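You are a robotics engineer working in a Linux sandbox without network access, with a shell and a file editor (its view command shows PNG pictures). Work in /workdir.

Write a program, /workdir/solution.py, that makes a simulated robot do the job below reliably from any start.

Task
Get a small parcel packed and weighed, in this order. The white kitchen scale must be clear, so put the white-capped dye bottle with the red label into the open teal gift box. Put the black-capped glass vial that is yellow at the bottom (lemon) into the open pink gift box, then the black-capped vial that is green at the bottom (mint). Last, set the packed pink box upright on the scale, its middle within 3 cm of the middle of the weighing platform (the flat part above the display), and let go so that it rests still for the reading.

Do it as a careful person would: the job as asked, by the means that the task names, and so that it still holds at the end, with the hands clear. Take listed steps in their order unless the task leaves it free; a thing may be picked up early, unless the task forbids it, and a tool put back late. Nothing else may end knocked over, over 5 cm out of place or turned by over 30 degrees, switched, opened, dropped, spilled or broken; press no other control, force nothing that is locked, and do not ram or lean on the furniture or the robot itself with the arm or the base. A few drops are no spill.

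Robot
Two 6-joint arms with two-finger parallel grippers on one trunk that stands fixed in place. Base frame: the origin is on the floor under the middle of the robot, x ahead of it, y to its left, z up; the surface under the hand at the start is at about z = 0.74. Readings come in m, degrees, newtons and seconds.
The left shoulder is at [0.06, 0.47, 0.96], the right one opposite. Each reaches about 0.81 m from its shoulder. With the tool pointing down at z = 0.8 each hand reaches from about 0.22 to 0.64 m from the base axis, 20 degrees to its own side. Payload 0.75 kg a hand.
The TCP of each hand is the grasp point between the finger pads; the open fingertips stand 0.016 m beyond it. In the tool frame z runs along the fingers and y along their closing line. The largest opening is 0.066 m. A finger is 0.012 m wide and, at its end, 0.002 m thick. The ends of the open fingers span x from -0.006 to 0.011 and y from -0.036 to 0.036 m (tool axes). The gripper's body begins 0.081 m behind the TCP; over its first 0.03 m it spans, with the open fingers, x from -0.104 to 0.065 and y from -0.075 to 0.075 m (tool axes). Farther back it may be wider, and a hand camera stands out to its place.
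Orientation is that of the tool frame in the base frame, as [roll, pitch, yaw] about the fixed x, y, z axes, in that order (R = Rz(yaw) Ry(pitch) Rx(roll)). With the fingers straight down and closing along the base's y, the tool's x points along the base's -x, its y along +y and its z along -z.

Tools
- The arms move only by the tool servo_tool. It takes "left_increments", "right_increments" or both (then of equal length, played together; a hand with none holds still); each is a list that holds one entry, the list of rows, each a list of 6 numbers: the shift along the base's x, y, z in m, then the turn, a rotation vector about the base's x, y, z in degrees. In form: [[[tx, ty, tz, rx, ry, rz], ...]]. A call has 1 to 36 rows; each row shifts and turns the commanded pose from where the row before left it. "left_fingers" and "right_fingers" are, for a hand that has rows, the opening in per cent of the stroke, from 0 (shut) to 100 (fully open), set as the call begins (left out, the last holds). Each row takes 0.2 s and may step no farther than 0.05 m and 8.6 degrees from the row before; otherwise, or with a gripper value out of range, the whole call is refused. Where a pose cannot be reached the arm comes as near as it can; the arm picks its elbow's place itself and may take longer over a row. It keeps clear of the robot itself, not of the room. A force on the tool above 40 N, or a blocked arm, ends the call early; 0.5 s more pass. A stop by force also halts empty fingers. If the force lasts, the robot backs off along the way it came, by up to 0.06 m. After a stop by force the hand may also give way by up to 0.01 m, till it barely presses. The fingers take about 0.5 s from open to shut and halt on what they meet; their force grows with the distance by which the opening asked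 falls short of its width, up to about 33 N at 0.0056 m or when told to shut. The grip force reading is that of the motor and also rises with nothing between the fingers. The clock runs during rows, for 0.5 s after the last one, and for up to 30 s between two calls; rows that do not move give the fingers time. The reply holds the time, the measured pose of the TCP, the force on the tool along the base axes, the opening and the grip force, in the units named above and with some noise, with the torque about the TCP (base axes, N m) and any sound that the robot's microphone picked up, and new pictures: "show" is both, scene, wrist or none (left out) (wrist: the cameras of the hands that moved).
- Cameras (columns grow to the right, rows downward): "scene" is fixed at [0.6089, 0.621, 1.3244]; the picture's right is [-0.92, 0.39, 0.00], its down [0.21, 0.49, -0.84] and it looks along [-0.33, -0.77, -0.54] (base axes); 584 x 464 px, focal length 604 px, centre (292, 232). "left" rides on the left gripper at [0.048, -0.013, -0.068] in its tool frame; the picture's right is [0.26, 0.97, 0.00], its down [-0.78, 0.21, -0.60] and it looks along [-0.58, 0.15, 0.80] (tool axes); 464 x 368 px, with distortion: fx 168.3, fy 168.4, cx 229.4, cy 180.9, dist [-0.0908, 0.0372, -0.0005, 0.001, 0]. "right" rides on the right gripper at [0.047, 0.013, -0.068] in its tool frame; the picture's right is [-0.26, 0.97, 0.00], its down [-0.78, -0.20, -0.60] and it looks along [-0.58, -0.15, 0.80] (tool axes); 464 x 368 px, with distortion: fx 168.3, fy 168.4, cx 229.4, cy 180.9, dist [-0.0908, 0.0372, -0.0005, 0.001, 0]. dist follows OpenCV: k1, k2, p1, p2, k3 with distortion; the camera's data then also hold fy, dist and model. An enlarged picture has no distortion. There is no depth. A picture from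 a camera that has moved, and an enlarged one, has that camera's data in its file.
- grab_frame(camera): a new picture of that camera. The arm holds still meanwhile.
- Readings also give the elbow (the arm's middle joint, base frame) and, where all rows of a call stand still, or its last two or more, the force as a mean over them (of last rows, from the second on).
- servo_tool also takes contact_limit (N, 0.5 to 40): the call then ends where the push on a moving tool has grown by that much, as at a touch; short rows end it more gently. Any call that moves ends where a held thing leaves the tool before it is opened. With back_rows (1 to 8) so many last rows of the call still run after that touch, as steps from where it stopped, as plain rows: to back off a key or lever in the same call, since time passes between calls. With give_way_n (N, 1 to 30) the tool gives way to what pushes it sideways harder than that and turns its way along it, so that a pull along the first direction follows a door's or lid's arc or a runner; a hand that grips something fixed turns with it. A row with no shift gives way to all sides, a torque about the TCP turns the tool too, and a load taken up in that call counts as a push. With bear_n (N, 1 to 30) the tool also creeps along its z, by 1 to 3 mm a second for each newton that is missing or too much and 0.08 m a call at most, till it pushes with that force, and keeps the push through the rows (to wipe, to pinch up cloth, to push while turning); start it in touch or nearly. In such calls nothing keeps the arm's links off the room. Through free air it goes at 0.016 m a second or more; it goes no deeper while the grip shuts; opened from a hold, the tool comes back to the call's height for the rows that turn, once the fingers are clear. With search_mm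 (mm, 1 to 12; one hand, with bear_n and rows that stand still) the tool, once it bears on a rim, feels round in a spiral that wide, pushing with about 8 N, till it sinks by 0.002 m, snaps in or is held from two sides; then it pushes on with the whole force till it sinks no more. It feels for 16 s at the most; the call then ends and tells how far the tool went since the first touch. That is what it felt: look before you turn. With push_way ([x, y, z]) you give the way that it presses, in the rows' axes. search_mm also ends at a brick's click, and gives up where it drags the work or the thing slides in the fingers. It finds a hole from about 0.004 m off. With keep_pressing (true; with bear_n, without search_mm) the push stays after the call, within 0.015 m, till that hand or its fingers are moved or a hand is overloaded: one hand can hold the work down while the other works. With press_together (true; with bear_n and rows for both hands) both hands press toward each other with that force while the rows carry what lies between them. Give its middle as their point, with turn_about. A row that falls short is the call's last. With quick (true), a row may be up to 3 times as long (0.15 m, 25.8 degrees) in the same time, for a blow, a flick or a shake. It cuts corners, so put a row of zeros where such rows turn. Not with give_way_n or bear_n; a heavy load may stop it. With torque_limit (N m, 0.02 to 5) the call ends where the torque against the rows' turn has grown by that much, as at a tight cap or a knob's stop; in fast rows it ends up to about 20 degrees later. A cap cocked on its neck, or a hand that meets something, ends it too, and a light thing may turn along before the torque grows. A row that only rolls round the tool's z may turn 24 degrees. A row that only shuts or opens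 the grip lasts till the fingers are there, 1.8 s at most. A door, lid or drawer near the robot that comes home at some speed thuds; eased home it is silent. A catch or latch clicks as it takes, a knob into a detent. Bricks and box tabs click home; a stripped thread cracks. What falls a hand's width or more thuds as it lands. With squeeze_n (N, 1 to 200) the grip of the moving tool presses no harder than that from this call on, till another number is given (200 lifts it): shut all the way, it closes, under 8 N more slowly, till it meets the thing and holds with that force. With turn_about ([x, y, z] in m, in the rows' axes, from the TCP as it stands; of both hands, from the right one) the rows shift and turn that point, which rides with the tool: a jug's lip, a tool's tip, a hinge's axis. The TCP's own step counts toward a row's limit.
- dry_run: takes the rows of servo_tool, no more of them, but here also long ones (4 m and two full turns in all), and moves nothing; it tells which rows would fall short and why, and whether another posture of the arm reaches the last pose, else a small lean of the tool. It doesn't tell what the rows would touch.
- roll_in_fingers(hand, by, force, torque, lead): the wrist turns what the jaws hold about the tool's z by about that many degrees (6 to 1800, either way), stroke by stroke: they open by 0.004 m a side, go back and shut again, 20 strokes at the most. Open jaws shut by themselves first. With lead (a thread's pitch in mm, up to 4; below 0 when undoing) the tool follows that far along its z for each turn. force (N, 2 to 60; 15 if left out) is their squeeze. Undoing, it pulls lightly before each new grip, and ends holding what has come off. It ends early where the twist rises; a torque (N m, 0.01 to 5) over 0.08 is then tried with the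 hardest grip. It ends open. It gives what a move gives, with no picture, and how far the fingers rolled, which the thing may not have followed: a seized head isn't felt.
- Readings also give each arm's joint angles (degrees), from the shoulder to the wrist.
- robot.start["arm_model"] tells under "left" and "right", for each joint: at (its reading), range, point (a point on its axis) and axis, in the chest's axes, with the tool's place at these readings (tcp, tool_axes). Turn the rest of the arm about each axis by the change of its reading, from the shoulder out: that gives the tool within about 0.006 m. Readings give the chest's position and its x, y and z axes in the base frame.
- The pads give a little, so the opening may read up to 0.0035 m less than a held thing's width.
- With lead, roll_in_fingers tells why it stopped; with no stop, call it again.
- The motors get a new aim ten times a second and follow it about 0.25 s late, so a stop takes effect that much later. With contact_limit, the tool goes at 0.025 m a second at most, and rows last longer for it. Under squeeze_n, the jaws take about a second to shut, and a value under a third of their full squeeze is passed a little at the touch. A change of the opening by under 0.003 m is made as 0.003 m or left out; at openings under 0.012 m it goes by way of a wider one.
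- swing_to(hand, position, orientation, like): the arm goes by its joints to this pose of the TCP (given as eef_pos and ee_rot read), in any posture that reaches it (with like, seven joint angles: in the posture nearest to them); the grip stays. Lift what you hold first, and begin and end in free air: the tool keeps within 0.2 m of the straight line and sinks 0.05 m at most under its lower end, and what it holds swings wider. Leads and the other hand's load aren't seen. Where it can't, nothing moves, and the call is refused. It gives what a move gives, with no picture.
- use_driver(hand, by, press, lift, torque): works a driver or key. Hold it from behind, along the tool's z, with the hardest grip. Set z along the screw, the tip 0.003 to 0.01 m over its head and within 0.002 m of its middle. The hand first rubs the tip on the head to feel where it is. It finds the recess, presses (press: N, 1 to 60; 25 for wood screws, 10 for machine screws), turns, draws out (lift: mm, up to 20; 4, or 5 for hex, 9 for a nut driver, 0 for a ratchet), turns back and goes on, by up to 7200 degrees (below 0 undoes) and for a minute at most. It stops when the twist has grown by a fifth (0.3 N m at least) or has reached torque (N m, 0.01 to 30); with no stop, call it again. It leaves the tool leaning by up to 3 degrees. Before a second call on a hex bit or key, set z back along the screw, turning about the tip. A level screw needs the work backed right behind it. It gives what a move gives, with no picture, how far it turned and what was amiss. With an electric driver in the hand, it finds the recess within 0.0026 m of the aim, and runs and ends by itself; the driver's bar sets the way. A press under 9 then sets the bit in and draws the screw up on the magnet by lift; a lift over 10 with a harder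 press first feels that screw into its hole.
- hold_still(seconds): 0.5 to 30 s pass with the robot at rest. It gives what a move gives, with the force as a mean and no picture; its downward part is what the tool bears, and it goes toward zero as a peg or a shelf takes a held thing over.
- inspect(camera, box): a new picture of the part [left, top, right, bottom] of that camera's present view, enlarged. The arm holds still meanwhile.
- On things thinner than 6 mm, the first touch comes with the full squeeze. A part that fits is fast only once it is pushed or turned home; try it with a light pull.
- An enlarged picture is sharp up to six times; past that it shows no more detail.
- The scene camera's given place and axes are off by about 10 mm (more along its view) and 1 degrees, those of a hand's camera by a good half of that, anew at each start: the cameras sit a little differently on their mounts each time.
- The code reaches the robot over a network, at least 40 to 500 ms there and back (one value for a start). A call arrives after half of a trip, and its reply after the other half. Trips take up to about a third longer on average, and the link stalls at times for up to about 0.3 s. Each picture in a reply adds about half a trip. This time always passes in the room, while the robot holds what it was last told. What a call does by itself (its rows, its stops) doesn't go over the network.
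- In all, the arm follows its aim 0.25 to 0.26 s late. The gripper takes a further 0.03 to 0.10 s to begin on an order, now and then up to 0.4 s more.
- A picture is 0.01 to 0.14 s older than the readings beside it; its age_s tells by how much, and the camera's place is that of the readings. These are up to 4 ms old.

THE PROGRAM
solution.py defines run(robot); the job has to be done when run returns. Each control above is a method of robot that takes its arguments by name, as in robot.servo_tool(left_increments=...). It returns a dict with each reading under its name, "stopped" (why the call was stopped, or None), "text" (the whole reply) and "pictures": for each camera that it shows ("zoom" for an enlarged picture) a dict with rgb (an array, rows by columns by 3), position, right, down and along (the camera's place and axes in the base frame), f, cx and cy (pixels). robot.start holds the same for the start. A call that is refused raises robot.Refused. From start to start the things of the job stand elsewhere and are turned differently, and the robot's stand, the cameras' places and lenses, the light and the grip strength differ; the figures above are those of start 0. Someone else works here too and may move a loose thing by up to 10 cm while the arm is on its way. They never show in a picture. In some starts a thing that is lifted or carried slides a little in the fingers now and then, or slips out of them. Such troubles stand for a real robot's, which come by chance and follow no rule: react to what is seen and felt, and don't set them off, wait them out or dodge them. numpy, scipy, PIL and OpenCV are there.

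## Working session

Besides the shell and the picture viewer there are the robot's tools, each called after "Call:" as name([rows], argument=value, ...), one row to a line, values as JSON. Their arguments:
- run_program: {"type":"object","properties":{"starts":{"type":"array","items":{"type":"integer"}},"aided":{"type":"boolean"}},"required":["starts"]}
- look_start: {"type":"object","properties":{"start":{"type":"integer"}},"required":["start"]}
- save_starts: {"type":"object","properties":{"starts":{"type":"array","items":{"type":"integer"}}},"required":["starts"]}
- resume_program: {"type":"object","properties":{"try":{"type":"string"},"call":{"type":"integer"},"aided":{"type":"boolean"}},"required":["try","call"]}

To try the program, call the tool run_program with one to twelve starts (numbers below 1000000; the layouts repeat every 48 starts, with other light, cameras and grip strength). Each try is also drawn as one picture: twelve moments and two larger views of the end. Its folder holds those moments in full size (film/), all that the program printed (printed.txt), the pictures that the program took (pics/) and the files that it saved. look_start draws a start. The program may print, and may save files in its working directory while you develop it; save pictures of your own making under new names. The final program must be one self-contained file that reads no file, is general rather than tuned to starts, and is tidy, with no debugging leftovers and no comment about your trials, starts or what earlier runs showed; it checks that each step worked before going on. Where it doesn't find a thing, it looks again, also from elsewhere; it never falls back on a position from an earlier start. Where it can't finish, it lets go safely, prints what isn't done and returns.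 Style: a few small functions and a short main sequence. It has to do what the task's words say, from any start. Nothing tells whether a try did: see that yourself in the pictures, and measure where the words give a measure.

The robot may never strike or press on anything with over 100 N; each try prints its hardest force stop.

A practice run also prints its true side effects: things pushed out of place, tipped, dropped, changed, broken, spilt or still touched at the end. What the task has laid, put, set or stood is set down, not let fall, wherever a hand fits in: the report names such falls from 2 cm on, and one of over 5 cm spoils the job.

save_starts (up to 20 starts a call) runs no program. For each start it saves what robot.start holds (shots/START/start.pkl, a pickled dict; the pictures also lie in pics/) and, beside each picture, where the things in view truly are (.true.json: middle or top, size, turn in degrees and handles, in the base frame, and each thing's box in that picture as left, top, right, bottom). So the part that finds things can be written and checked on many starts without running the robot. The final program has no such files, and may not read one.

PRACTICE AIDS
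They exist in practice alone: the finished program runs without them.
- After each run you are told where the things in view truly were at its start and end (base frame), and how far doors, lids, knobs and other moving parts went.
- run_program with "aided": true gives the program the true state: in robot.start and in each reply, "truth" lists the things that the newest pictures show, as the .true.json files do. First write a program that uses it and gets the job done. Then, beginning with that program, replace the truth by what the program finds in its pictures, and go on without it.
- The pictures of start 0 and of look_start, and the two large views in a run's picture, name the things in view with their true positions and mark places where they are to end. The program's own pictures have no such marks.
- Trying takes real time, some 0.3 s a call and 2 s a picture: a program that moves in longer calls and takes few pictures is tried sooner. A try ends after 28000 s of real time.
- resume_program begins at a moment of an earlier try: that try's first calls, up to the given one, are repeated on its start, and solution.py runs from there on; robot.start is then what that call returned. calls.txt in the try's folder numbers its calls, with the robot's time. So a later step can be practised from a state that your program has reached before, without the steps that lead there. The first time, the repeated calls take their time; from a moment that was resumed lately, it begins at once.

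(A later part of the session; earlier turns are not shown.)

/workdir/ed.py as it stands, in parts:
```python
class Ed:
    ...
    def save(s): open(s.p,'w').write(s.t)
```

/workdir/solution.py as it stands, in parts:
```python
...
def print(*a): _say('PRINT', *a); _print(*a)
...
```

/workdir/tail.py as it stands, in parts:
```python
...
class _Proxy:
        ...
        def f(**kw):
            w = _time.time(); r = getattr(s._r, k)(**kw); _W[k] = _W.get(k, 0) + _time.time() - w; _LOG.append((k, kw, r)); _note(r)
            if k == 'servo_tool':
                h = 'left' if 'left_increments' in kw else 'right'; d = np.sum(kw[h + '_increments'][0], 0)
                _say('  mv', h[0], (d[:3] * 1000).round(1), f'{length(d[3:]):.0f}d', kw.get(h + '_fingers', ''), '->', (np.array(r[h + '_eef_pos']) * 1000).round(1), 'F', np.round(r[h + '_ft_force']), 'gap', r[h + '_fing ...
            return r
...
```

```bash
cd /workdir && sed -n 420,800p final.py
```

```text
    def screens(self, eye, point):
        """The walls whose planes lie between the eye and a point."""
        eye, point = self.pose.into([eye, point])
        return [self.pose.out(grid(a, b + self.height * UP, 0.015)) for a, b in self.walls
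                if ((eye - a) @ (a + b)) * ((point - a) @ (a + b)) < 0]

    def grips(self):
        """Sets of like grips, each as a point in the thing's frame, the tool's orientation and a cost."""
        for a, b in self.walls:
            point, along = (a + b) / 2 + (self.height - 0.013) * UP, bearing(self.pose.R @ (b - a))
            yield from ([(point, tool_axes(along + back, tilt), 0)] for back in (0, 180) for tilt in TILTS)

    def spots(self):
        """Places on the floor, and a cost that keeps them a little off the middle, so that a second thing has room."""
        spots = grid([-0.032, -0.032, self.floor], [0.032, 0.032, self.floor], 0.008)
        return self.pose.out(spots), 0.1 * ((length(level(spots)) - 0.02) / 0.02) ** 2

    def bears(self, thing):
        return self.inset(thing.middle()) > 0.004


def lying(R):
    return R[2, 2] < 0.8


class Flask(Thing):
    """A thing that is round about its z axis; it stands, or lies on its side.

    sides: radius, lower and upper height, surface and number of segments of each straight part of the outline.
    arcs: radius, height, surface, on which side that lies (1: above), whether the thing ends there, and segments.
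    """
    margin, slack = 0.002, np.array([0.008, 0.008, 0.004, 1.5, 1.5, 8])
    pace, droop = 0.02, 0.0

    def stance(self, R):
        if not lying(R):
            return Pose(np.zeros(3), np.eye(3))
        R = turn(UP, bearing(R[:, 2])) @ turn([0, 1, 0], 90)
        return Pose(self.radius * UP - self.height / 2 * R[:, 2], R)

    def searches(self):
        yield [self.stance(np.eye(3))], self.margin
        yield [self.stance(turn(UP, angle) @ turn([0, 1, 0], 90)) for angle in range(0, 360, 15)], 1.6 * self.margin

    def outline(self, eye):
        toward, away = np.arctan2(eye[1], eye[0]), length(level(eye))
        parts = []
        for r, low, high, kind, n in self.sides:
            if away > 1.5 * r:
                a, b = ring(r, 0, toward + np.arccos(r / away) * np.array([1, -1]))
                parts += [line(a + low * UP, a + high * UP, kind, n), line(b + high * UP, b + low * UP, kind, n)]
        for r, h, kind, way, at_end, n in self.arcs:
            if at_end and (eye[2] - h) * way < 0:
                parts.append(path(ring(r, h, toward + np.pi + np.linspace(-1.5, 1.5, n + 3) * -way), kind))
            else:
                parts.append(path(ring(r, h, toward + np.linspace(-1.2, 1.2, n + 1) * way), kind))
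        return np.vstack(parts)

    def aside(self, points):
        q = self.pose.into(points)
        return np.maximum(length(level(q)) - self.radius, -q[..., 2])

    def surface(self):
        return np.vstack([ring(self.radius, z, np.arange(12) * np.pi / 6) for z in np.linspace(0, self.height, 4)])

    def band(self, view, pose, radius, low, high):
        """Points on the side that faces the camera, between two heights."""
        angles = np.radians(bearing(pose.into(view.eye)) + np.linspace(-55, 55, 11))
        return pose.out(np.vstack([ring(radius, z, angles) for z in np.linspace(low, high, 8)]))

    def grips(self):
        """By the cap if it stands, else across it: where the hand is short of room, by an end or with the very fingertips."""
        if lying(self.pose.R):
            along = bearing(self.pose.R[:, 2])
            points = [(share * self.height * UP + shallow * 0.005 * UP @ self.pose.R, cost + 0.4 * shallow)
                      for share, cost in ((0.42, 0), (0.17, 0.3), (0.87, 0.5)) for shallow in (0, 1)]
            yield from ([(point, tool_axes(along + back + skew, tilt, bank), cost + pinch(abs(skew), 0, 40) + pinch(abs(bank), 0, 22))
                         for point, cost in points for skew in range(-30, 31, 10) for bank in range(-18, 19, 6)]
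                        for back in (0, 180) for tilt in range(-24, 41, 8))
        else:
            yield from ([(self.grip_height * UP, tool_axes(heading, tilt), 0) for heading in range(0, 360, 12)] for tilt in TILTS)


class Vial(Flask):
    radius, height, grip_height = 0.0105, 0.059, 0.0515
    width, opening = 0.018, 0.044
    sides = [(.0105, .002, .038, ANY, 7), (.009, .047, .058, GLASS, 5)]
    arcs = [(.0105, .001, ANY, 1, True, 6), (.009, .0465, DARK, 1, False, 10), (.0088, .059, GLASS, -1, True, 10)]

    def __init__(self, name, yellow):
        super().__init__(name)
        self.yellow = yellow

    def shows(self, view, pose):
        """Whether the cap is darker than the shoulder, which doesn't show from straight above."""
        shoulder, cap = (view.colour(self.band(view, pose, *band)) for band in ((.0105, .027, .034), (.009, .049, .056)))
        if shoulder is not None and cap is not None and unit(pose.into(view.eye))[2] < 0.96:
            return bool(cap[1] < 0.8 * shoulder[1])

    def labelled(self, view, pose, on_table):
        """Whether the label has this vial's colour. Standing on pale ground, the glass mirrors too much of that to tell."""
        label = view.colours(self.band(view, pose, .0105, .003, .022))
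        if label is None:
            return None
        red, _, blue = np.percentile(label / label[:, 1:2], 10, axis=0)
        if on_table:
            return bool(blue < 0.5) == self.yellow
        return not lying(pose.R) or (bool(blue < 0.68) == self.yellow and bool(red + blue < 1.88))


class Bottle(Flask):
    radius, height, grip_height = 0.0155, 0.0775, 0.067
    width, opening = 0.023, 0.052
    sides = [(.0156, .008, .04, ANY, 4), (.014, .044, .049, DARK, 3), (.0115, .06, .076, ANY, 3)]
    arcs = [(.0157, .0132, UNRED, 1, False, 6), (.0143, .042, DARK, 1, False, 12),
            (.0115, .058, DARK, -1, False, 12), (.0112, .0775, ANY, -1, True, 6)]

    def shows(self, view, pose):
        """Whether a white cap sits on a dark shoulder."""
        shoulder, cap = (view.colour(self.band(view, pose, *band)) for band in ((.014, .0445, .047), (.0115, .061, .072)))
        if shoulder is not None and cap is not None:
            return bool(cap[1] > 1.4 * shoulder[1] and cap[0] < 1.5 * cap[1])

    def labelled(self, view, pose, on_table):
        """Whether the label's stripe is redder than the cap; on pale ground its colour is washed out."""
        stripe, cap = (view.colour(self.band(view, pose, *band)) for band in ((.0157, .009, .012), (.0115, .061, .072)))
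        if stripe is not None:
            return not on_table or bool(stripe[0] / stripe[2] > cap[0] / cap[2])


# ---------------------------------------------------------------- cameras and hands

def finger_sections(gap, side):
    return np.array([[[x, side * (gap / 2 + y), z] for x in (x0, x1) for y in (0, thick)] for z, x0, x1, thick in FINGER])


@cache
def hand_points(*gaps):
    """Points on those parts of the hand that may come near a thing, in the tool frame, at each of these openings."""
    depths = np.arange(-0.068, 0.0161, 0.007)
    x0, x1, thick = (np.interp(depths, FINGER[::-1, 0], FINGER[::-1, i]) for i in (1, 2, 3))
    fingers = [grid([a, side * gap / 2, z], [b, side * (gap / 2 + t), z], 0.014)
               for z, a, b, t in zip(depths, x0, x1, thick) for side in (1, -1) for gap in gaps]
    return np.vstack(fingers + [grid(low, high, 0.011) for low, high in HAND_BLOCKS])


class Camera:
    def __init__(self, robot, name):
        self.robot, self.name = robot, name
        self.offset = np.zeros(3)
        self.cast = colour_cast(robot.start["pictures"][name])
        self.doubt = 2.5

    def view_of(self, picture):
        return View(picture, self.correction(), self.cast)

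    def view(self):
        return self.view_of(self.robot.grab_frame(camera=self.name)["pictures"][self.name])

    def close_up(self, view, point):
        """An enlarged picture of what the view shows round a point."""
        size = np.array(view.clear.shape[::-1])
        part = size * np.clip(0.14 * view.pixels_per_metre(point) / size[1], 0.17, 0.5)
        corner = np.clip(view.project(point) - part / 2, 0, size - part)
        box = [int(v) for v in (*corner, *(corner + part))]
        return self.view_of(self.robot.inspect(camera=self.name, box=box)["pictures"]["zoom"])


class SceneCamera(Camera):
    def __init__(self, robot, hands):
        super().__init__(robot, "scene")
        self.hands = hands

    def correction(self):
        return Pose(self.offset, np.eye(3))

    def screens(self):
        return [part for hand in self.hands for part in hand.screens() + hand.arm()]


class Hand(Camera):
    """An arm with its gripper and its camera. load is what it holds, hold that thing's pose in the tool frame."""

    def __init__(self, robot, name, side):
        super().__init__(robot, name)
        self.reading = robot.start
        self.shoulder = np.array([0.06, 0.47 * side, 0.96])
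        self.rest = Pose(np.array([0.2, 0.4 * side, 1.0]), tool_axes(0, 0))
        self.lookouts = [Pose(np.array([x, y * side, 0.98]), tool_axes(-heading * side, tilt)) for x, y, heading, tilt in
                         ((0.33, 0.16, 30, 12), (0.22, 0.2, 10, 0), (0.28, 0.06, 60, 15), (0.48, 0.24, 70, 15))]
        self.lean, self.rise = np.zeros(3), 0.0
        self.load = self.hold = self.taken_at = None
        self.measure_mount()

    def read_pose(self):
        R = Rotation.from_euler("xyz", self.reading[self.name + "_ee_rot"], degrees=True).as_matrix()
        return Pose(np.array(self.reading[self.name + "_eef_pos"]), R)

    def gap(self):
        return self.reading[self.name + "_finger_gap"]

    def support(self):
        return self.reading[self.name + "_ft_force"][2]

    def pose(self):
        """The read pose, corrected by the lean and the rise that the arm shows in its own plane."""
        read = self.read_pose()
        lean = turn(UP, bearing(read.p - self.shoulder)) @ self.lean
        return Pose(read.p + self.rise * UP, turn(lean, 1) @ read.R)

    def correction(self):
        return self.pose() * Pose(self.offset, np.eye(3)) * self.read_pose().inverse()

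    def screens(self):
        """Sets of points whose hulls hold the fingers and a flask between them."""
        tool = self.pose()
        sections = [finger_sections(self.gap(), side) for side in (1, -1)]
        parts = [tool.out(np.linspace(a, b, 4).reshape(-1, 3)) for s in sections for a, b in zip(s, s[1:])]
        if isinstance(self.load, Flask):
            parts.append(self.load.pose.out(self.load.surface() * [1.2, 1.2, 1]))
        return parts

    def arm(self):
        """Sets of points whose hulls hold the rest of the hand and the arm."""
        tool, cube = self.pose(), grid([-0.03] * 3, [0.03] * 3, 0.06)
        joints = [tool.out(-0.1 * UP), tool.out(-HAND_LENGTH * UP), self.reading[self.name + "_elbow"], self.shoulder]
        blocks = np.vstack([grid(low, high - 0.02 * UP, 0.2) for low, high in HAND_BLOCKS])
        return [tool.out(blocks)] + [np.vstack([a + cube, b + cube]) for a, b in zip(joints, joints[1:])]

    def measure_mount(self):
        """Finds where the camera sits on the hand from how the open fingers show in its picture."""
        view, tool = self.view_of(self.reading["pictures"][self.name]), self.pose()
        corners = np.array([[15.6, 17.6, -20], [8, 3, 16], [8, 0, 16], [-1.3, 0, 16], [-17.8, 4.4, -30]]) / 1000 + [0, STROKE / 2, 0]
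        pairs, mirror = ((0, 1, 16), (2, 3, 6), (3, 4, 16)), [1, -1, 1]
        edges = np.vstack([line(corners[a], corners[b], DARK, n) for a, b, n in pairs]
                          + [line(corners[b] * mirror, corners[a] * mirror, DARK, n) for a, b, n in pairs])
        _, rough = best_place(view, edges, tool.out(grid([-0.015] * 3, [0.015] * 3, 0.0015)), tool.R, 0.001)
        fit = refine(view, lambda eye: edges, rough, np.array([.003, .003, .003, .3, .3, .3]), 0.002)
        self.offset = -tool.into(fit.pose.p) if fit.match > 0.5 else np.zeros(3)

    def measure_lean(self, fits):
        """Finds the arm's lean and rise from things that stand upright on the table."""
        tool, rows, misses = self.pose(), [], []
        for fit in fits:
            (x, y, _), axis = fit.pose.p - tool.p, fit.pose.R[:, 2]
            doubt = np.hypot([*np.radians(fit.spread[3:5]), fit.spread[2]], [0.01, 0.01, 0.002])
            rows.append(np.array([[1, 0, 0], [0, 1, 0], [y, -x, 1]]) / doubt[:, None])
            misses.append(np.array([axis[1], -axis[0], TABLE - fit.pose.p[2]]) / doubt)
        about_x, about_y, rise = np.linalg.lstsq(np.vstack(rows), np.hstack(misses), rcond=None)[0]
        self.lean = self.lean + np.degrees([about_x, about_y, 0]) @ turn(UP, bearing(tool.p - self.shoulder))
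        self.rise += rise
        self.doubt = 1

    def range_to(self, thing):
        return length(level(thing.pose.p - self.pose().p))

    def lookouts_over(self, point):
        """Poses from which the camera looks down on a point from its left and from its right."""
        way = level(point - self.shoulder)
        place = level(self.shoulder) + unit(way) * min(length(way), 0.62) + 0.8 * UP
        return [Pose(place, tool_axes(bearing(way) + swing, 14)).backed_off() for swing in (-50, 50)]

    def posture(self, p, R):
        """How far the arm is stretched (m), its wrist bent and its hand turned out of the arm's plane (degrees)."""
        wrist = p - HAND_LENGTH * R[:, 2] - self.shoulder
        stretch = length(wrist)
        pitch = np.arcsin(wrist[..., 2] / stretch) - np.arccos(np.minimum(stretch / ARM_LENGTH, 1))
        bend = np.degrees(np.arcsin(np.sin(pitch) * (unit(level(wrist)) @ R[:, 2]) - np.cos(pitch) * R[2, 2]))
        return stretch, bend, abs((heading_of(R) - bearing(wrist) + 180) % 360 - 180)

    def within_reach(self, goal):
        """The goal, leaned outward as far as the arm needs to get there."""
        hinge = unit(np.cross(goal.p - self.shoulder, UP))
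        limit = np.interp(goal.p[2], [0.86, 0.9], [FULL_STRETCH, EASY_STRETCH])
        leaned = [turn(hinge, lean) @ goal.R for lean in range(45)]
        return Pose(goal.p, next((R for R in leaned if self.posture(goal.p, R)[0] < limit), leaned[-1]))

    def step(self, shift=np.zeros(3), rotation=np.zeros(3), gap=None):
        """One move that eases in and out, at a pace that suits the load."""
        rows = np.ceil(max(length(shift), length(rotation) / 170) / (self.load.pace if self.load else 0.03))
        time = np.linspace(0, 1, int(np.clip(rows, 1, 36)) + 1)
        shares = np.diff(3 * time ** 2 - 2 * time ** 3)
        orders = {self.name + "_increments": [np.outer(shares, np.r_[shift, rotation]).tolist()]}
        if gap is not None:
            orders[self.name + "_fingers"] = 100 * gap / STROKE
        self.reading = self.robot.servo_tool(**orders)
        if self.load:
            self.load.pose = self.pose() * self.hold
            if not self.holds(self.load):
                lost = self.load
                self.release(fallen=True)
                raise Setback(f"the {lost.name} has slipped out")
        if self.reading["stopped"]:
            raise Setback(f"the {self.name} hand was stopped: {self.reading['stopped']}")

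    def go(self, goal, near):
        """Moves to a pose in free air, making up for the arm's lag."""
        goal = self.within_reach(goal)
        for _ in range(6):
            now = self.pose()
            shift, rotation = goal.p - now.p, twist(now.R, goal.R)
            if length(level(shift)) < near and -0.025 < shift[2] < 0.012 and length(rotation) < 4:
                return
            self.step(shift, rotation)
        if length(goal.p - self.pose().p) > near + 0.02:
            raise Setback(f"the {self.name} hand doesn't get to its place")

    def sink(self, goal, near):
        """Moves down to a pose. It never goes back up, which would turn the friction in the joints round."""
        goal = self.within_reach(goal)
        for _ in range(7):
            now = self.pose()
            shift, rotation = goal.p - now.p, twist(now.R, goal.R)
            if length(level(shift)) < near and shift[2] > -near and length(rotation) < 3:
                return
            shift[2] = min(shift[2] + (0.002 if shift[2] < -0.012 else 0), 0)
            self.step(shift, rotation)
            if self.support() > 16:
                if self.pose().p[2] > goal.p[2] + 0.006:
                    raise Setback(f"something is in the way of the {self.name} hand")
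                return

    def lift(self, height):
        """Moves straight up till the hand is at least that high."""
        goal = self.within_reach(self.pose().at_height(height + 0.008))
        for slack in (0.02, 0.004, 0.004, 0.004, 0.004):
            now = self.pose()
            if now.p[2] > height - 0.013:
                return
            self.step(((goal.p - now.p)[2] + slack) * UP, twist(now.R, goal.R))

    def travel(self, goal, height=TRAVEL_HEIGHT, near=0.015):
        """Goes up to that height and over to a pose; a wide turn goes by way of the wrist's middle position."""
        self.lift(height)
        now = self.pose()
        if length(twist(now.R, goal.R)) > 100:
            middle = (now.p + goal.p) / 2
            self.go(Pose(middle, turn(UP, bearing(middle - self.shoulder) - heading_of(now.R)) @ now.R), 0.03)
        self.go(goal, near)

    def holds(self, thing):
        return max(thing.width - 0.006, 0.0007) < self.gap() < thing.width + 0.012

    def grip(self, thing, point):
        """Shuts the fingers, which bring the thing's point and its axis into the plane between them."""
        self.step(gap=0)
        if not self.holds(thing):
            self.step(gap=thing.opening)
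            raise Setback(f"the grip missed the {thing.name}")
        self.taken_at = self.pose()
        seen = self.taken_at.inverse() * thing.pose
        R = Rotation.align_vectors(seen.R[:, 2] * [1, 0, 1], seen.R[:, 2])[0].as_matrix() @ seen.R
        self.load, self.hold = thing, Pose(seen.out(point) * [1, 0, 1] - R @ point, R)

    def touch_down(self, goal):
        """Lowers the load in short steps till something bears it; higher than expected, that takes more proof."""
        self.sink(goal.shifted((0.013 + self.load.droop) * UP), 0.005)
        stalls = 0
        for _ in range(25):
            before = self.pose().p[2]
            self.step(-0.003 * UP)
            # Till the arm pushes down, it's only the friction in its joints that holds it up.
            stalls = stalls + 1 if before - self.pose().p[2] < 0.001 and self.support() > 4 else 0
            if stalls and (before < goal.p[2] + 0.003 or self.support() + 2 * stalls > 17):
                return
        raise Setback(f"nothing bears the {self.load.name}")

    def release(self, fallen=False):
        thing, self.load = self.load, None
        thing.fallen = fallen
        self.step(gap=thing.opening)

    def withdraw(self):
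        """Puts back what the hand still holds, and rises."""
        if self.load:
            self.travel(self.taken_at.at_height(TRAVEL_HEIGHT), near=0.008)
            self.touch_down(self.taken_at)
            self.release()
        self.lift(TRAVEL_HEIGHT)
```

```bash
cd /workdir && sed -n 800,1180p final.py
```

```text
# ---------------------------------------------------------------- the work place

class Bench:
    """What is known of the things on the table, and the means to look again."""

    def __init__(self, robot):
        self.hands = [Hand(robot, "left", 1), Hand(robot, "right", -1)]
        self.scene, self.active = SceneCamera(robot, self.hands), self.hands[1]
        self.scale, self.pink, self.teal = Scale("scale"), Box("pink box", PINK), Box("teal box", TEAL)
        self.bottle, self.lemon, self.mint = Bottle("dye bottle"), Vial("lemon vial", True), Vial("mint vial", False)
        self.large, self.small = [self.pink, self.teal, self.scale], [self.bottle, self.lemon, self.mint]
        self.tried = []

    def others(self, *but):
        return [t for t in self.large + self.small if t.pose and t not in but]

    def rivals(self, thing):
        """Points in the other things that a small thing might be taken for."""
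        return np.reshape([other.core() for other in self.others(thing, *self.large) if thing in self.small], (-1, 3))

    def ground(self, points, thing):
        """The points, moved up or down onto whatever would bear the thing there."""
        z = np.full(len(points), TABLE)
        if thing is not self.scale and self.scale.pose:
            z[self.scale.inset(points) > 0] = TABLE + self.scale.height
        for box in (self.pink, self.teal):
            if thing in self.small and box.pose:
                z[box.inset(points) > 0] = box.pose.p[2] + box.floor
        return np.c_[points[:, :2], z]

    def send(self, hand, pose):
        """Moves a hand to a pose above the table, with the other one out of its way."""
        if self.active is not hand:
            self.active.travel(self.active.rest, near=0.03)
        self.active = hand
        hand.travel(pose)

    def park(self):
        for _ in range(3):
            with suppress(Setback):
                self.active.withdraw()
                return self.active.travel(self.active.rest, near=0.03)

    # Looking

    def mask(self, camera, view, thing, point=None):
        """Hides what the robot covers and, if the thing's place is known, what the boxes cover of it."""
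        view.uncover()
        screens = camera.screens()
        for box in (self.pink, self.teal):
            if box.pose and box is not thing and point is not None:
                screens += [box.pose.out(box.surface())] if thing in self.large else box.screens(view.eye, point)
        for screen in screens:
            view.cover(screen)

    def in_sight(self, camera, view, thing):
        """Whether enough of the thing would show to tell if it's still at its place."""
        self.mask(camera, view, thing, thing.middle())
        uv, _ = view.across(thing.outline(thing.pose.into(view.eye)), thing.pose)
        return view.clear[view.index(uv)].mean() > 0.33

    def search(self, view, thing, centre, half, stances, margin):
        """Scores and rough poses of the thing within a rectangle round centre, best first."""
        tile = np.r_[np.clip(half / 2, 0.025, 0.06), 0]
        spread = np.r_[half, 0] - tile
        offsets, found = grid(-tile, tile, max(1.25 * margin, 1.5 / view.pixels_per_metre(centre))), []
        for middle in centre + grid(-spread, spread, 2 * tile[0]):
            places = self.ground(middle + offsets, thing)
            places = places[(length(level(places[:, None] - self.rivals(thing))) > 0.014).all(1)]
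            if not spread.any() or view.clear[view.index(view.project(places))].any():
                found.append(max((best_place(view, thing.outline(s.into(view.eye - places.mean(0))), places + s.p, s.R, margin)
                                  for s in stances), key=lambda f: f[0]))
        return sorted(found, key=lambda f: -f[0])

    def fit_near(self, camera, view, thing, pose):
        """The best fit of the thing's outline at rest close to a pose, or under it."""
        rest = thing.stance(pose.R).shifted(self.ground(thing.middle(pose)[None], thing)[0])
        pose = rest.shifted(np.clip((pose.p - rest.p)[2], -thing.margin, thing.margin) * UP)
        middle = thing.middle(pose)
        if thing in self.small and view.pixels_per_metre(middle) < 1000 and view.colour([middle]) is not None:
            view = camera.close_up(view, middle)
        self.mask(camera, view, thing, middle)
        angles = range(-24, 25, 6) if lying(pose.R) else (0, -6, 6)
        stances = [thing.stance(turn(UP, angle) @ pose.R) for angle in angles]
        fits = []
        for rough in (self.search(view, thing, middle, np.full(2, 0.025), stances, thing.margin)[0][1], pose):
            rough = refine(view, thing.outline, rough, thing.slack * camera.doubt, 1.5 * thing.margin).pose
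            fits.append(refine(view, thing.outline, rough, thing.slack * camera.doubt / 2, 0.5 * thing.margin))
        fit = max(fits, key=lambda f: f.worth - 4 * length(f.pose.p - pose.p))
        fit.marks = thing.shows(view, fit.pose)
        if fit.marks and thing in self.small:
            fit.marks = thing.labelled(view, fit.pose, self.ground(thing.middle(fit.pose)[None], thing)[0, 2] == TABLE)
        return fit

    def discover(self, camera, view, thing, areas):
        """Fits in these areas that tell of this very thing, and that no other thing accounts for."""
        def telling(fit):
            if fit.marks is None:
                return thing.pose and thing in self.small and fit.worth > 0.85
            return fit.marks and fit.match > 0.55 and fit.worth > 0.42

        def free(pose):
            return (length(np.cross(unit(thing.core(pose) - view.eye)[:, None], self.rivals(thing) - view.eye)) > 0.014).all()

        for centre, half in areas:
            for stances, margin in thing.searches():
                self.mask(camera, view, thing, centre if half is BOX_FLOOR else None)
                for other in self.others(thing, *self.large) if half is BOX_FLOOR else ():
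                    view.cover(other.pose.out(other.surface()))
                roughs = [rough for score, rough in self.search(view, thing, centre, half, stances, margin) if score > 0.2]
                for rough in [rough for rough in roughs if free(rough)][:3]:
                    fits = [self.fit_near(camera, view, thing, pose) for pose in thing.look_alikes(rough)]
                    yield from sorted((fit for fit in fits if telling(fit) and free(fit.pose)), key=lambda fit: -fit.match)

    def spot(self, camera, view, thing, wide=True):
        """Looks for a thing where it was last seen, then nearby, then everywhere. Notes its pose and returns the fit, if any."""
        best, areas = None, []
        if thing.pose:
            areas.append((thing.middle(), NEARBY))
            fit = self.fit_near(camera, view, thing, thing.pose)
            shift = length(level(thing.middle(fit.pose) - thing.middle()))
            distinct = (length(thing.core(fit.pose)[:, None] - self.rivals(thing)) > 0.015).all()
            if distinct and fit.match > 0.45 and fit.seen > 0.12 + 5 * shift and fit.marks is not False:
                best = fit
        if wide and not best:
            areas += [(box.pose.p, BOX_FLOOR) for box in self.others(self.scale, *self.small) if thing.pose and thing in self.small]
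            areas.append((WORK_MIDDLE, WORK_HALF))
        candidates = self.discover(camera, view, thing, areas)
        while (not best or best.match < 0.7) and (fit := next(candidates, None)):
            if not best or fit.match > best.match + 0.12:
                best = fit
        # From as far off as the scene camera, clutter may pass for a poor fit of a small thing.
        if best and (best.match > 0.78 or camera is not self.scene or thing in self.large):
            thing.seen_at(best.pose)
            return best

    def watch(self, hand, thing):
        """Brings a thing, its contents and the large things near the hand up to date."""
        view, known = hand.view(), thing.pose
        for other in self.large if thing in self.small else (self.pink, self.teal):
            if other not in (thing, hand.load) and hand.range_to(other) < 0.25 and self.in_sight(hand, view, other):
                self.spot(hand, view, other, wide=False)
        in_sight = self.in_sight(hand, view, thing)
        if not (in_sight and self.spot(hand, view, thing, wide=False)):
            if (thing in self.large or not in_sight) and self.spot(self.scene, self.scene.view(), thing, wide=False):
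                if length(thing.pose.p - known.p) < 0.022:
                    thing.seen_at(known)
            elif in_sight:
                raise Setback(f"the {thing.name} isn't where it was")
        for other in thing.contents if hand.load else ():
            if self.in_sight(hand, view, other):
                self.spot(hand, view, other, wide=False)

    def cameras(self, thing, closely):
        """Cameras to look for a thing with, one after another: first as they stand, then from the lookouts."""
        if not closely:
            yield from (self.active, self.scene)
        for hand in sorted(self.hands, key=lambda h: h is not self.active):
            for lookout in (hand.lookouts_over(thing.middle()) if thing.pose else []) + hand.lookouts:
                self.send(hand, lookout)
                yield hand
            self.send(hand, hand.rest)
            yield self.scene

    def find(self, *things, closely=False):
        """Looks till each of the things has been seen anew."""
        missing = list(things)
        for camera in self.cameras(things[-1], closely):
            view = camera.view()
            for thing in things:
                if thing in missing and self.spot(camera, view, thing):
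                    missing.remove(thing)
                elif thing not in missing and self.in_sight(camera, view, thing):
                    self.spot(camera, view, thing, wide=False)
            if not missing:
                return
        raise Impasse(f"the {missing[0].name} can't be found")

    def calibrate(self, hand):
        """Measures an arm's errors by the large things. Returns its camera's last view, corrected."""
        for lookout in hand.lookouts:
            self.send(hand, lookout)
            view = hand.view()
            near = [thing for thing in self.large if not thing.pose or hand.range_to(thing) < 0.33]
            if fits := [fit for thing in near if (fit := self.spot(hand, view, thing))]:
                hand.measure_lean(fits)
                break
        return hand.view_of(view.picture)

    def survey(self):
        """Finds the things, and the errors of both arms and of the scene camera."""
        for hand in self.hands:
            hand.travel(hand.rest, near=0.03)
        view = self.scene.view()
        sighted = {thing: thing.pose.p for thing in self.large + self.small if self.spot(self.scene, view, thing)}
        for hand in self.hands[::-1]:
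            view = self.calibrate(hand)
            for thing in self.small:
                if not thing.pose:
                    self.spot(hand, view, thing)
        errors = [thing.pose.p - sighted[thing] for thing in self.large if self.spot(self.active, view, thing) and thing in sighted]
        self.scene.offset = np.median(errors or [np.zeros(3)], 0)
        for thing in sighted.keys() & self.small:
            thing.pose = thing.pose.shifted(self.scene.offset)
        missing = [thing for thing in self.large + self.small if not thing.pose]
        if missing:
            self.find(*missing)

    # Planning

    def obstacles(self, point, *but):
        """What gives distances from each thing round a point. For work in it a box is hollow; on it, the scale is ground."""
        inside = {t: t in self.large and t.inset(point) > -0.005 for t in self.others(*but) if length(t.pose.p - point) < 0.3}
        return [partial(t.distance, hollow=within) for t, within in inside.items() if not (within and t is self.scale)]

    def room(self, points, obstacles):
        """The least distance from each set of points to the obstacles and to the robot's stand."""
        stand = np.maximum(points[..., 0] - STAND_FRONT, points[..., 2] - STAND_TOP)
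        return np.min([stand] + [distance(points) for distance in obstacles], (0, -1))

    def strain(self, hand, p, R, points, obstacles):
        """The cost of having the tool at each of the places p: about 1 where reach or room run out."""
        stretch, bend, roll = hand.posture(p, R)
        cost = pinch(stretch, 0.5, FULL_STRETCH) + pinch(bend, 45, 15) + pinch(roll, 0, 95)
        if cost.min() < 2.5:
            points = points @ R.T
            points = points[points[:, 2] + p[..., 2].min() < TABLE + 0.15]
            cost = cost + pinch(self.room(p[..., None, :] + points, obstacles), 0.03, 0.004)
        return cost

    def rate_grip(self, hand, thing, point, R, cost):
        """Adds to a grip's cost for strain, for a poor view, and for being like one that was tried before."""
        tool = thing.grasp(point, R)
        if thing in self.small:  # the fingers need room to shut as well, or they may pinch a wall along with it
            points, obstacles = hand_points(thing.opening, thing.width), self.obstacles(thing.pose.out(point), thing)
        else:
            points, obstacles = hand_points(thing.opening), self.obstacles(thing.pose.out(point), *thing.contents)
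        cost += self.strain(hand, tool.p, R, points, obstacles) + 0.2 * abs(R[2, 2] + 0.99)
        if thing in self.small and cost < 2.5:
            sight = np.linspace(thing.middle(), tool.out(LENS) + 0.03 * UP, 30)
            cost += 0.4 * (self.room(sight, obstacles) < 0.007)
        cost += 0.15 * sum(t is thing and h is hand and length(twist(R, tried)) < 25 for t, h, tried in self.tried)
        return cost, hand, point, tool

    def plan_place(self, hand, axes, hold, thing, target):
        """The cost and the tool's pose of the best place for a thing taken with these axes."""
        spots, costs = target.spots()
        held = hold.out(thing.surface())
        points = np.vstack([hand_points(thing.opening), held])
        obstacles = self.obstacles(target.pose.p, thing, *thing.contents)
        ways = [(turn(UP, angle) @ axes, 0) for angle in range(-150, 151, 10)]
        if lying(axes @ hold.R):  # held that low, it may leave the hand room only till a little short of the floor
            ways = [(tool_axes(heading, tilt), short) for heading in range(-150, 151, 15) for tilt in range(0, 41, 10)
                    for short in (0, 0.008, 0.015, 0.025, 0.035)]
        best, here = (np.inf, None), hand.pose().p
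        for R, short in ways:
            p = spots + short * UP - level(R @ thing.middle(hold)) - (held @ R.T)[:, 2].min() * UP
            cost = costs + pinch(length(twist(axes, R)), 0, 200) + (short / 0.032) ** 2
            cost += 0.5 * np.minimum(length(level(p - here)), 0.05)
            if target is self.scale:  # a box that stands askew reaches toward the button
                cost += 0.3 * np.sin(np.radians(2 * bearing(target.pose.R.T @ R @ hold.R[:, 0]))) ** 2
            if cost.min() < best[0]:
                cost += self.strain(hand, p, R, points, obstacles)
            if cost.min() < best[0]:
                best = (cost.min(), Pose(p[cost.argmin()], R))
        return best

    def plan(self, thing, target, hands):
        """The hand, the point on the thing and the tool's orientation to take it with, and the tool's pose at the target."""
        grips = [min((self.rate_grip(hand, thing, *grip) for grip in alike), key=lambda g: g[0])
                 for hand in hands for alike in thing.grips()]
        least, plan = 4, None
        for cost, hand, point, tool in sorted(grips, key=lambda g: g[0]):
            if cost < min(0.8 * least, 2.5):
                more, goal = self.plan_place(hand, tool.R, tool.inverse() * thing.pose, thing, target)
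                more += 0.4 if goal and self.carry_height(thing, tool, goal) > TRAVEL_HEIGHT else 0
                if cost + more < least:
                    least, plan = cost + more, (hand, point, tool.R, goal)
        if not plan:
            raise Setback(f"there's no way in sight to bring the {thing.name} to the {target.name}")
        return plan

    def carry_height(self, thing, start, goal):
        """How high the hand has to be between two poses: a box stays low if it doesn't close in on anything."""
        if thing in self.small:
            return TRAVEL_HEIGHT
        low, held = max(start.p[2], goal.p[2]) + 0.035, start.into(thing.pose.out(thing.surface()))
        way = [Pose(start.p + s * (goal.p - start.p), turn(twist(start.R, goal.R), s) @ start.R) for s in np.linspace(0, 1, 13)]
        room = self.room(np.array([pose.at_height(low).out(held) for pose in way]),
                         self.obstacles((start.p + goal.p) / 2, thing, self.scale, *thing.contents))
        return low if (room[1:] > np.minimum(room[:-1] - 0.001, 0.02)).all() else TRAVEL_HEIGHT + 0.015


# ---------------------------------------------------------------- the steps

def take(bench, thing, target):
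    """Closes in on a thing by eye, and grips it. Returns the hand."""
    hand, point, R, goal = bench.plan(thing, target, bench.hands)
    if thing in bench.large:  # once held, it blocks the camera's view of the target
        bench.send(hand, goal.plumb().backed_off())
        bench.watch(hand, target)
    bench.send(hand, thing.grasp(point, R).backed_off())
    hand.step(gap=thing.opening)
    bench.watch(hand, thing)
    hand, point, R, _ = bench.plan(thing, target, [hand])
    bench.tried.append((thing, hand, R))
    hand.travel(thing.grasp(point, R).at_height(TRAVEL_HEIGHT), near=0.01)
    for height, near in ((0.065, 0.008), (0.03, 0.003)):
        aim = thing.grasp(point, R)
        hand.sink(aim.shifted(height * UP), near)
        bench.watch(hand, thing)
        if length(thing.grasp(point, R).p - aim.p) > 0.018:
            raise Setback(f"the {thing.name} has moved")
    hand.sink(thing.grasp(point, R), 0.003)
    hand.grip(thing, point)
    return hand


def put(bench, hand, target):
    """Carries what the hand holds to the target, and sets it down there."""
    def aim():
        cost, goal = bench.plan_place(hand, hand.taken_at.R, hand.hold, thing, target)
        if cost > 3:
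            raise Setback(f"the {hand.name} hand has no room at the {target.name}")
        return goal

    thing = hand.load
    goal = aim()
    height = bench.carry_height(thing, hand.taken_at, goal)
    hand.travel(goal.backed_off() if thing in bench.small else goal.at_height(height), height)
    for _ in range(4):
        bench.watch(hand, target)
        goal = aim()
        now = hand.pose()
        if length(level(goal.p - now.p)) < 0.012 and length(twist(now.R, hand.within_reach(goal.at_height(height)).R)) < 15:
            break
        hand.travel(goal.at_height(height), height, near=0.008)
    hand.touch_down(goal)
    hand.release()
    hand.travel((goal if thing in bench.small else goal.plumb()).backed_off())


def bring(bench, thing, target):
    """Gets a thing into or onto its target, till a new look shows that it's there.

    One that has fallen there is taken up again and set down, if the hand can get at it.
    """
    retakes = setbacks = 0
    for attempt in range(TRIES):
        try:
            if attempt:
                bench.active.withdraw()
                bench.find(target, thing, closely=setbacks > 1)
                if target.bears(thing):
                    if not thing.fallen or retakes == RETAKES or attempt == TRIES - 1:
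                        return target.contents.append(thing)
                    retakes += 1
            put(bench, take(bench, thing, target), target)
            setbacks = 0
        except Setback as setback:
            setbacks += 1
            print(f"Trying again: {setback}")
    raise Impasse(f"the {thing.name} doesn't get to the {target.name}")


def run(robot):
    bench = Bench(robot)
    steps = [(bench.bottle, bench.teal), (bench.lemon, bench.pink), (bench.mint, bench.pink), (bench.pink, bench.scale)]
    try:
        bench.survey()
        while steps:
            bring(bench, *steps[0])
            thing, target = steps.pop(0)
            if thing.fallen:
                print(f"The {thing.name} fell into its place at the {target.name}, and couldn't be set down anew.")
        print("The parcel is packed and stands on the scale.")
    except Exception as trouble:  # whatever stops the job, the hand still has to let go safely
        print(f"Stopped, as {trouble}. Not done:", "; ".join(f"{a.name} to {b.name}" for a, b in steps))
    bench.park()
```

```bash
cd /workdir && cp final.py solution.py && cmp final.py solution.py && python -c "import ast;ast.parse(open('solution.py').read());print('ok')" && ls runs/027_start133 runs/027_start133/pics | head -60; sed -n 54,60p runs/027_start133/calls.txt; awk -F'[][]' '$2>=30 && $2<=44' runs/027_start133/dev.txt | grep -v -E ' fit |CARRY' | cut -c1-170
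```

```text
ok
runs/027_start133:
calls.txt
dev.txt
film
film.png
log.pkl
pics
printed.txt
solution.py

runs/027_start133/pics:
000_left.json
000_left.png
000_right.json
000_right.png
000_scene.json
000_scene.png
004_scene.json
004_scene.png
005_zoom.json
005_zoom.png
006_zoom.json
006_zoom.png
007_zoom.json
007_zoom.png
009_zoom.json
009_zoom.png
010_zoom.json
010_zoom.png
011_zoom.json
011_zoom.png
013_zoom.json
013_zoom.png
014_zoom.json
014_zoom.png
015_zoom.json
015_zoom.png
016_zoom.json
016_zoom.png
017_zoom.json
017_zoom.png
020_right.json
020_right.png
021_zoom.json
021_zoom.png
022_zoom.json
022_zoom.png
026_left.json
026_left.png
029_left.json
029_left.png
031_zoom.json
031_zoom.png
034_left.json
034_left.png
037_left.json
037_left.png
047_left.json
047_left.png
048_zoom.json
54 85.1 s grab_frame
55 89.0 s servo_tool
56 90.4 s servo_tool
57 95.4 s servo_tool
58 100.4 s servo_tool
59 101.7 s servo_tool
60 102.8 s servo_tool
[30]   mv l [ -1.9   3.1 -40.2] 0d  -> [358.2 147.1 864.8] F [ 1. -4.  7.] gap 0.0519 t42 
[31] SPOT left teal box m0.87 s0.44 [0.536 0.163 0.738] [ 3. -9. -1.]
[31] SPOT left scale m1.00 s0.37 [0.339 0.148 0.74 ] [-1. -2.  0.]
[31] SPOT left dye bottle m0.85 s1.00 [0.359 0.148 0.757] [ 1. -2.  4.]
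[32]   mv l [  1.1  -0.6 -31.4] 0d  -> [359.8 146.1 833.8] F [ 3. -3.  8.] gap 0.0519 t43 
[33]   mv l [0. 0. 0.] 0d 0.0 -> [360. 146. 832.] F [ 3. -3.  8.] gap 0.022 t45 
[33] GRIP dye bottle 0.022 [ 4.  -0.1  8.4]
[33] PLACE dye bottle 0.08 [0.522 0.163 0.818] head2
[34]   mv l [  0.    0.  134.5] 0d  -> [357.9 149.7 944.9] F [ -0.   0. -11.] gap 0.022 t47 
[35]   mv l [89.3  8.1 -4.2] 32d  -> [446.6 155.  956.9] F [-15.  13.  -6.] gap 0.022 t50 
[35] FORCED DROP dye bottle
[36] TRUTH moved dye bottle [0.443, 0.158, 0.916] -> [0.451, 0.216, 0.773] [0.752, 0.794] 91
[36]   mv l [ 6.9  0.6 -0.3] 0d 46.96969696969697 -> [454.7 156.4 956.3] F [-16.  13.  -4.] gap 0.031 t52 
[37]   mv l [41.6  3.8 -1.9] 18d 0.0 -> [495.2 160.1 954. ] F [-18.  15.  -6.] gap 0.0 t54 
[38]   mv l [0. 0. 0.] 0d 78.78787878787878 -> [495.7 160.4 954.2] F [-16.  14.  -4.] gap 0.0516 t55 
[38] PRINT Trying again: the dye bottle has slipped out
[39] SPOT left teal box m0.88 s0.93 [0.536 0.17  0.742] [ 3. -2.  3.]
[40]  search dye bottle 0.12 [0.39, 0.26, 0.26, 0.21] 0.1s
[42]  search dye bottle 0.12 [0.71, 0.55, 0.44, 0.33] 0.8s
[44] SPOT left dye bottle m0.72 s1.00 [0.46  0.191 0.756] LYING [  6.  13. -17.]
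[44] PLAN dye bottle left head-75 tilt17 7.9s
```

```bash
cd /workdir && ls runs/027_start133/pics | grep png | sed -n 22,40p; python - <<'E'
from PIL import Image
import glob
fs=[f for f in sorted(glob.glob('runs/027_start133/pics/*.png')) if 50<=int(f.split('/')[-1][:3])<=66]
print(fs)
ims=[Image.open(f).convert('RGB').resize((464,368)) for f in fs[:6]]
W=Image.new('RGB',(464*3,368*2))
for i,im in enumerate(ims): W.paste(im,(464*(i%3),368*(i//3)))
W.save('/tmp/v133.png')
E
```

```text
034_left.png
037_left.png
047_left.png
048_zoom.png
049_zoom.png
050_zoom.png
051_zoom.png
052_zoom.png
057_left.png
058_zoom.png
063_left.png
065_left.png
076_left.png
079_left.png
106_left.png
107_zoom.png
110_left.png
111_zoom.png
116_left.png
['runs/027_start133/pics/050_zoom.png', 'runs/027_start133/pics/051_zoom.png', 'runs/027_start133/pics/052_zoom.png', 'runs/027_start133/pics/057_left.png', 'runs/027_start133/pics/058_zoom.png', 'runs/027_start133/pics/063_left.png', 'runs/027_start133/pics/065_left.png']
```

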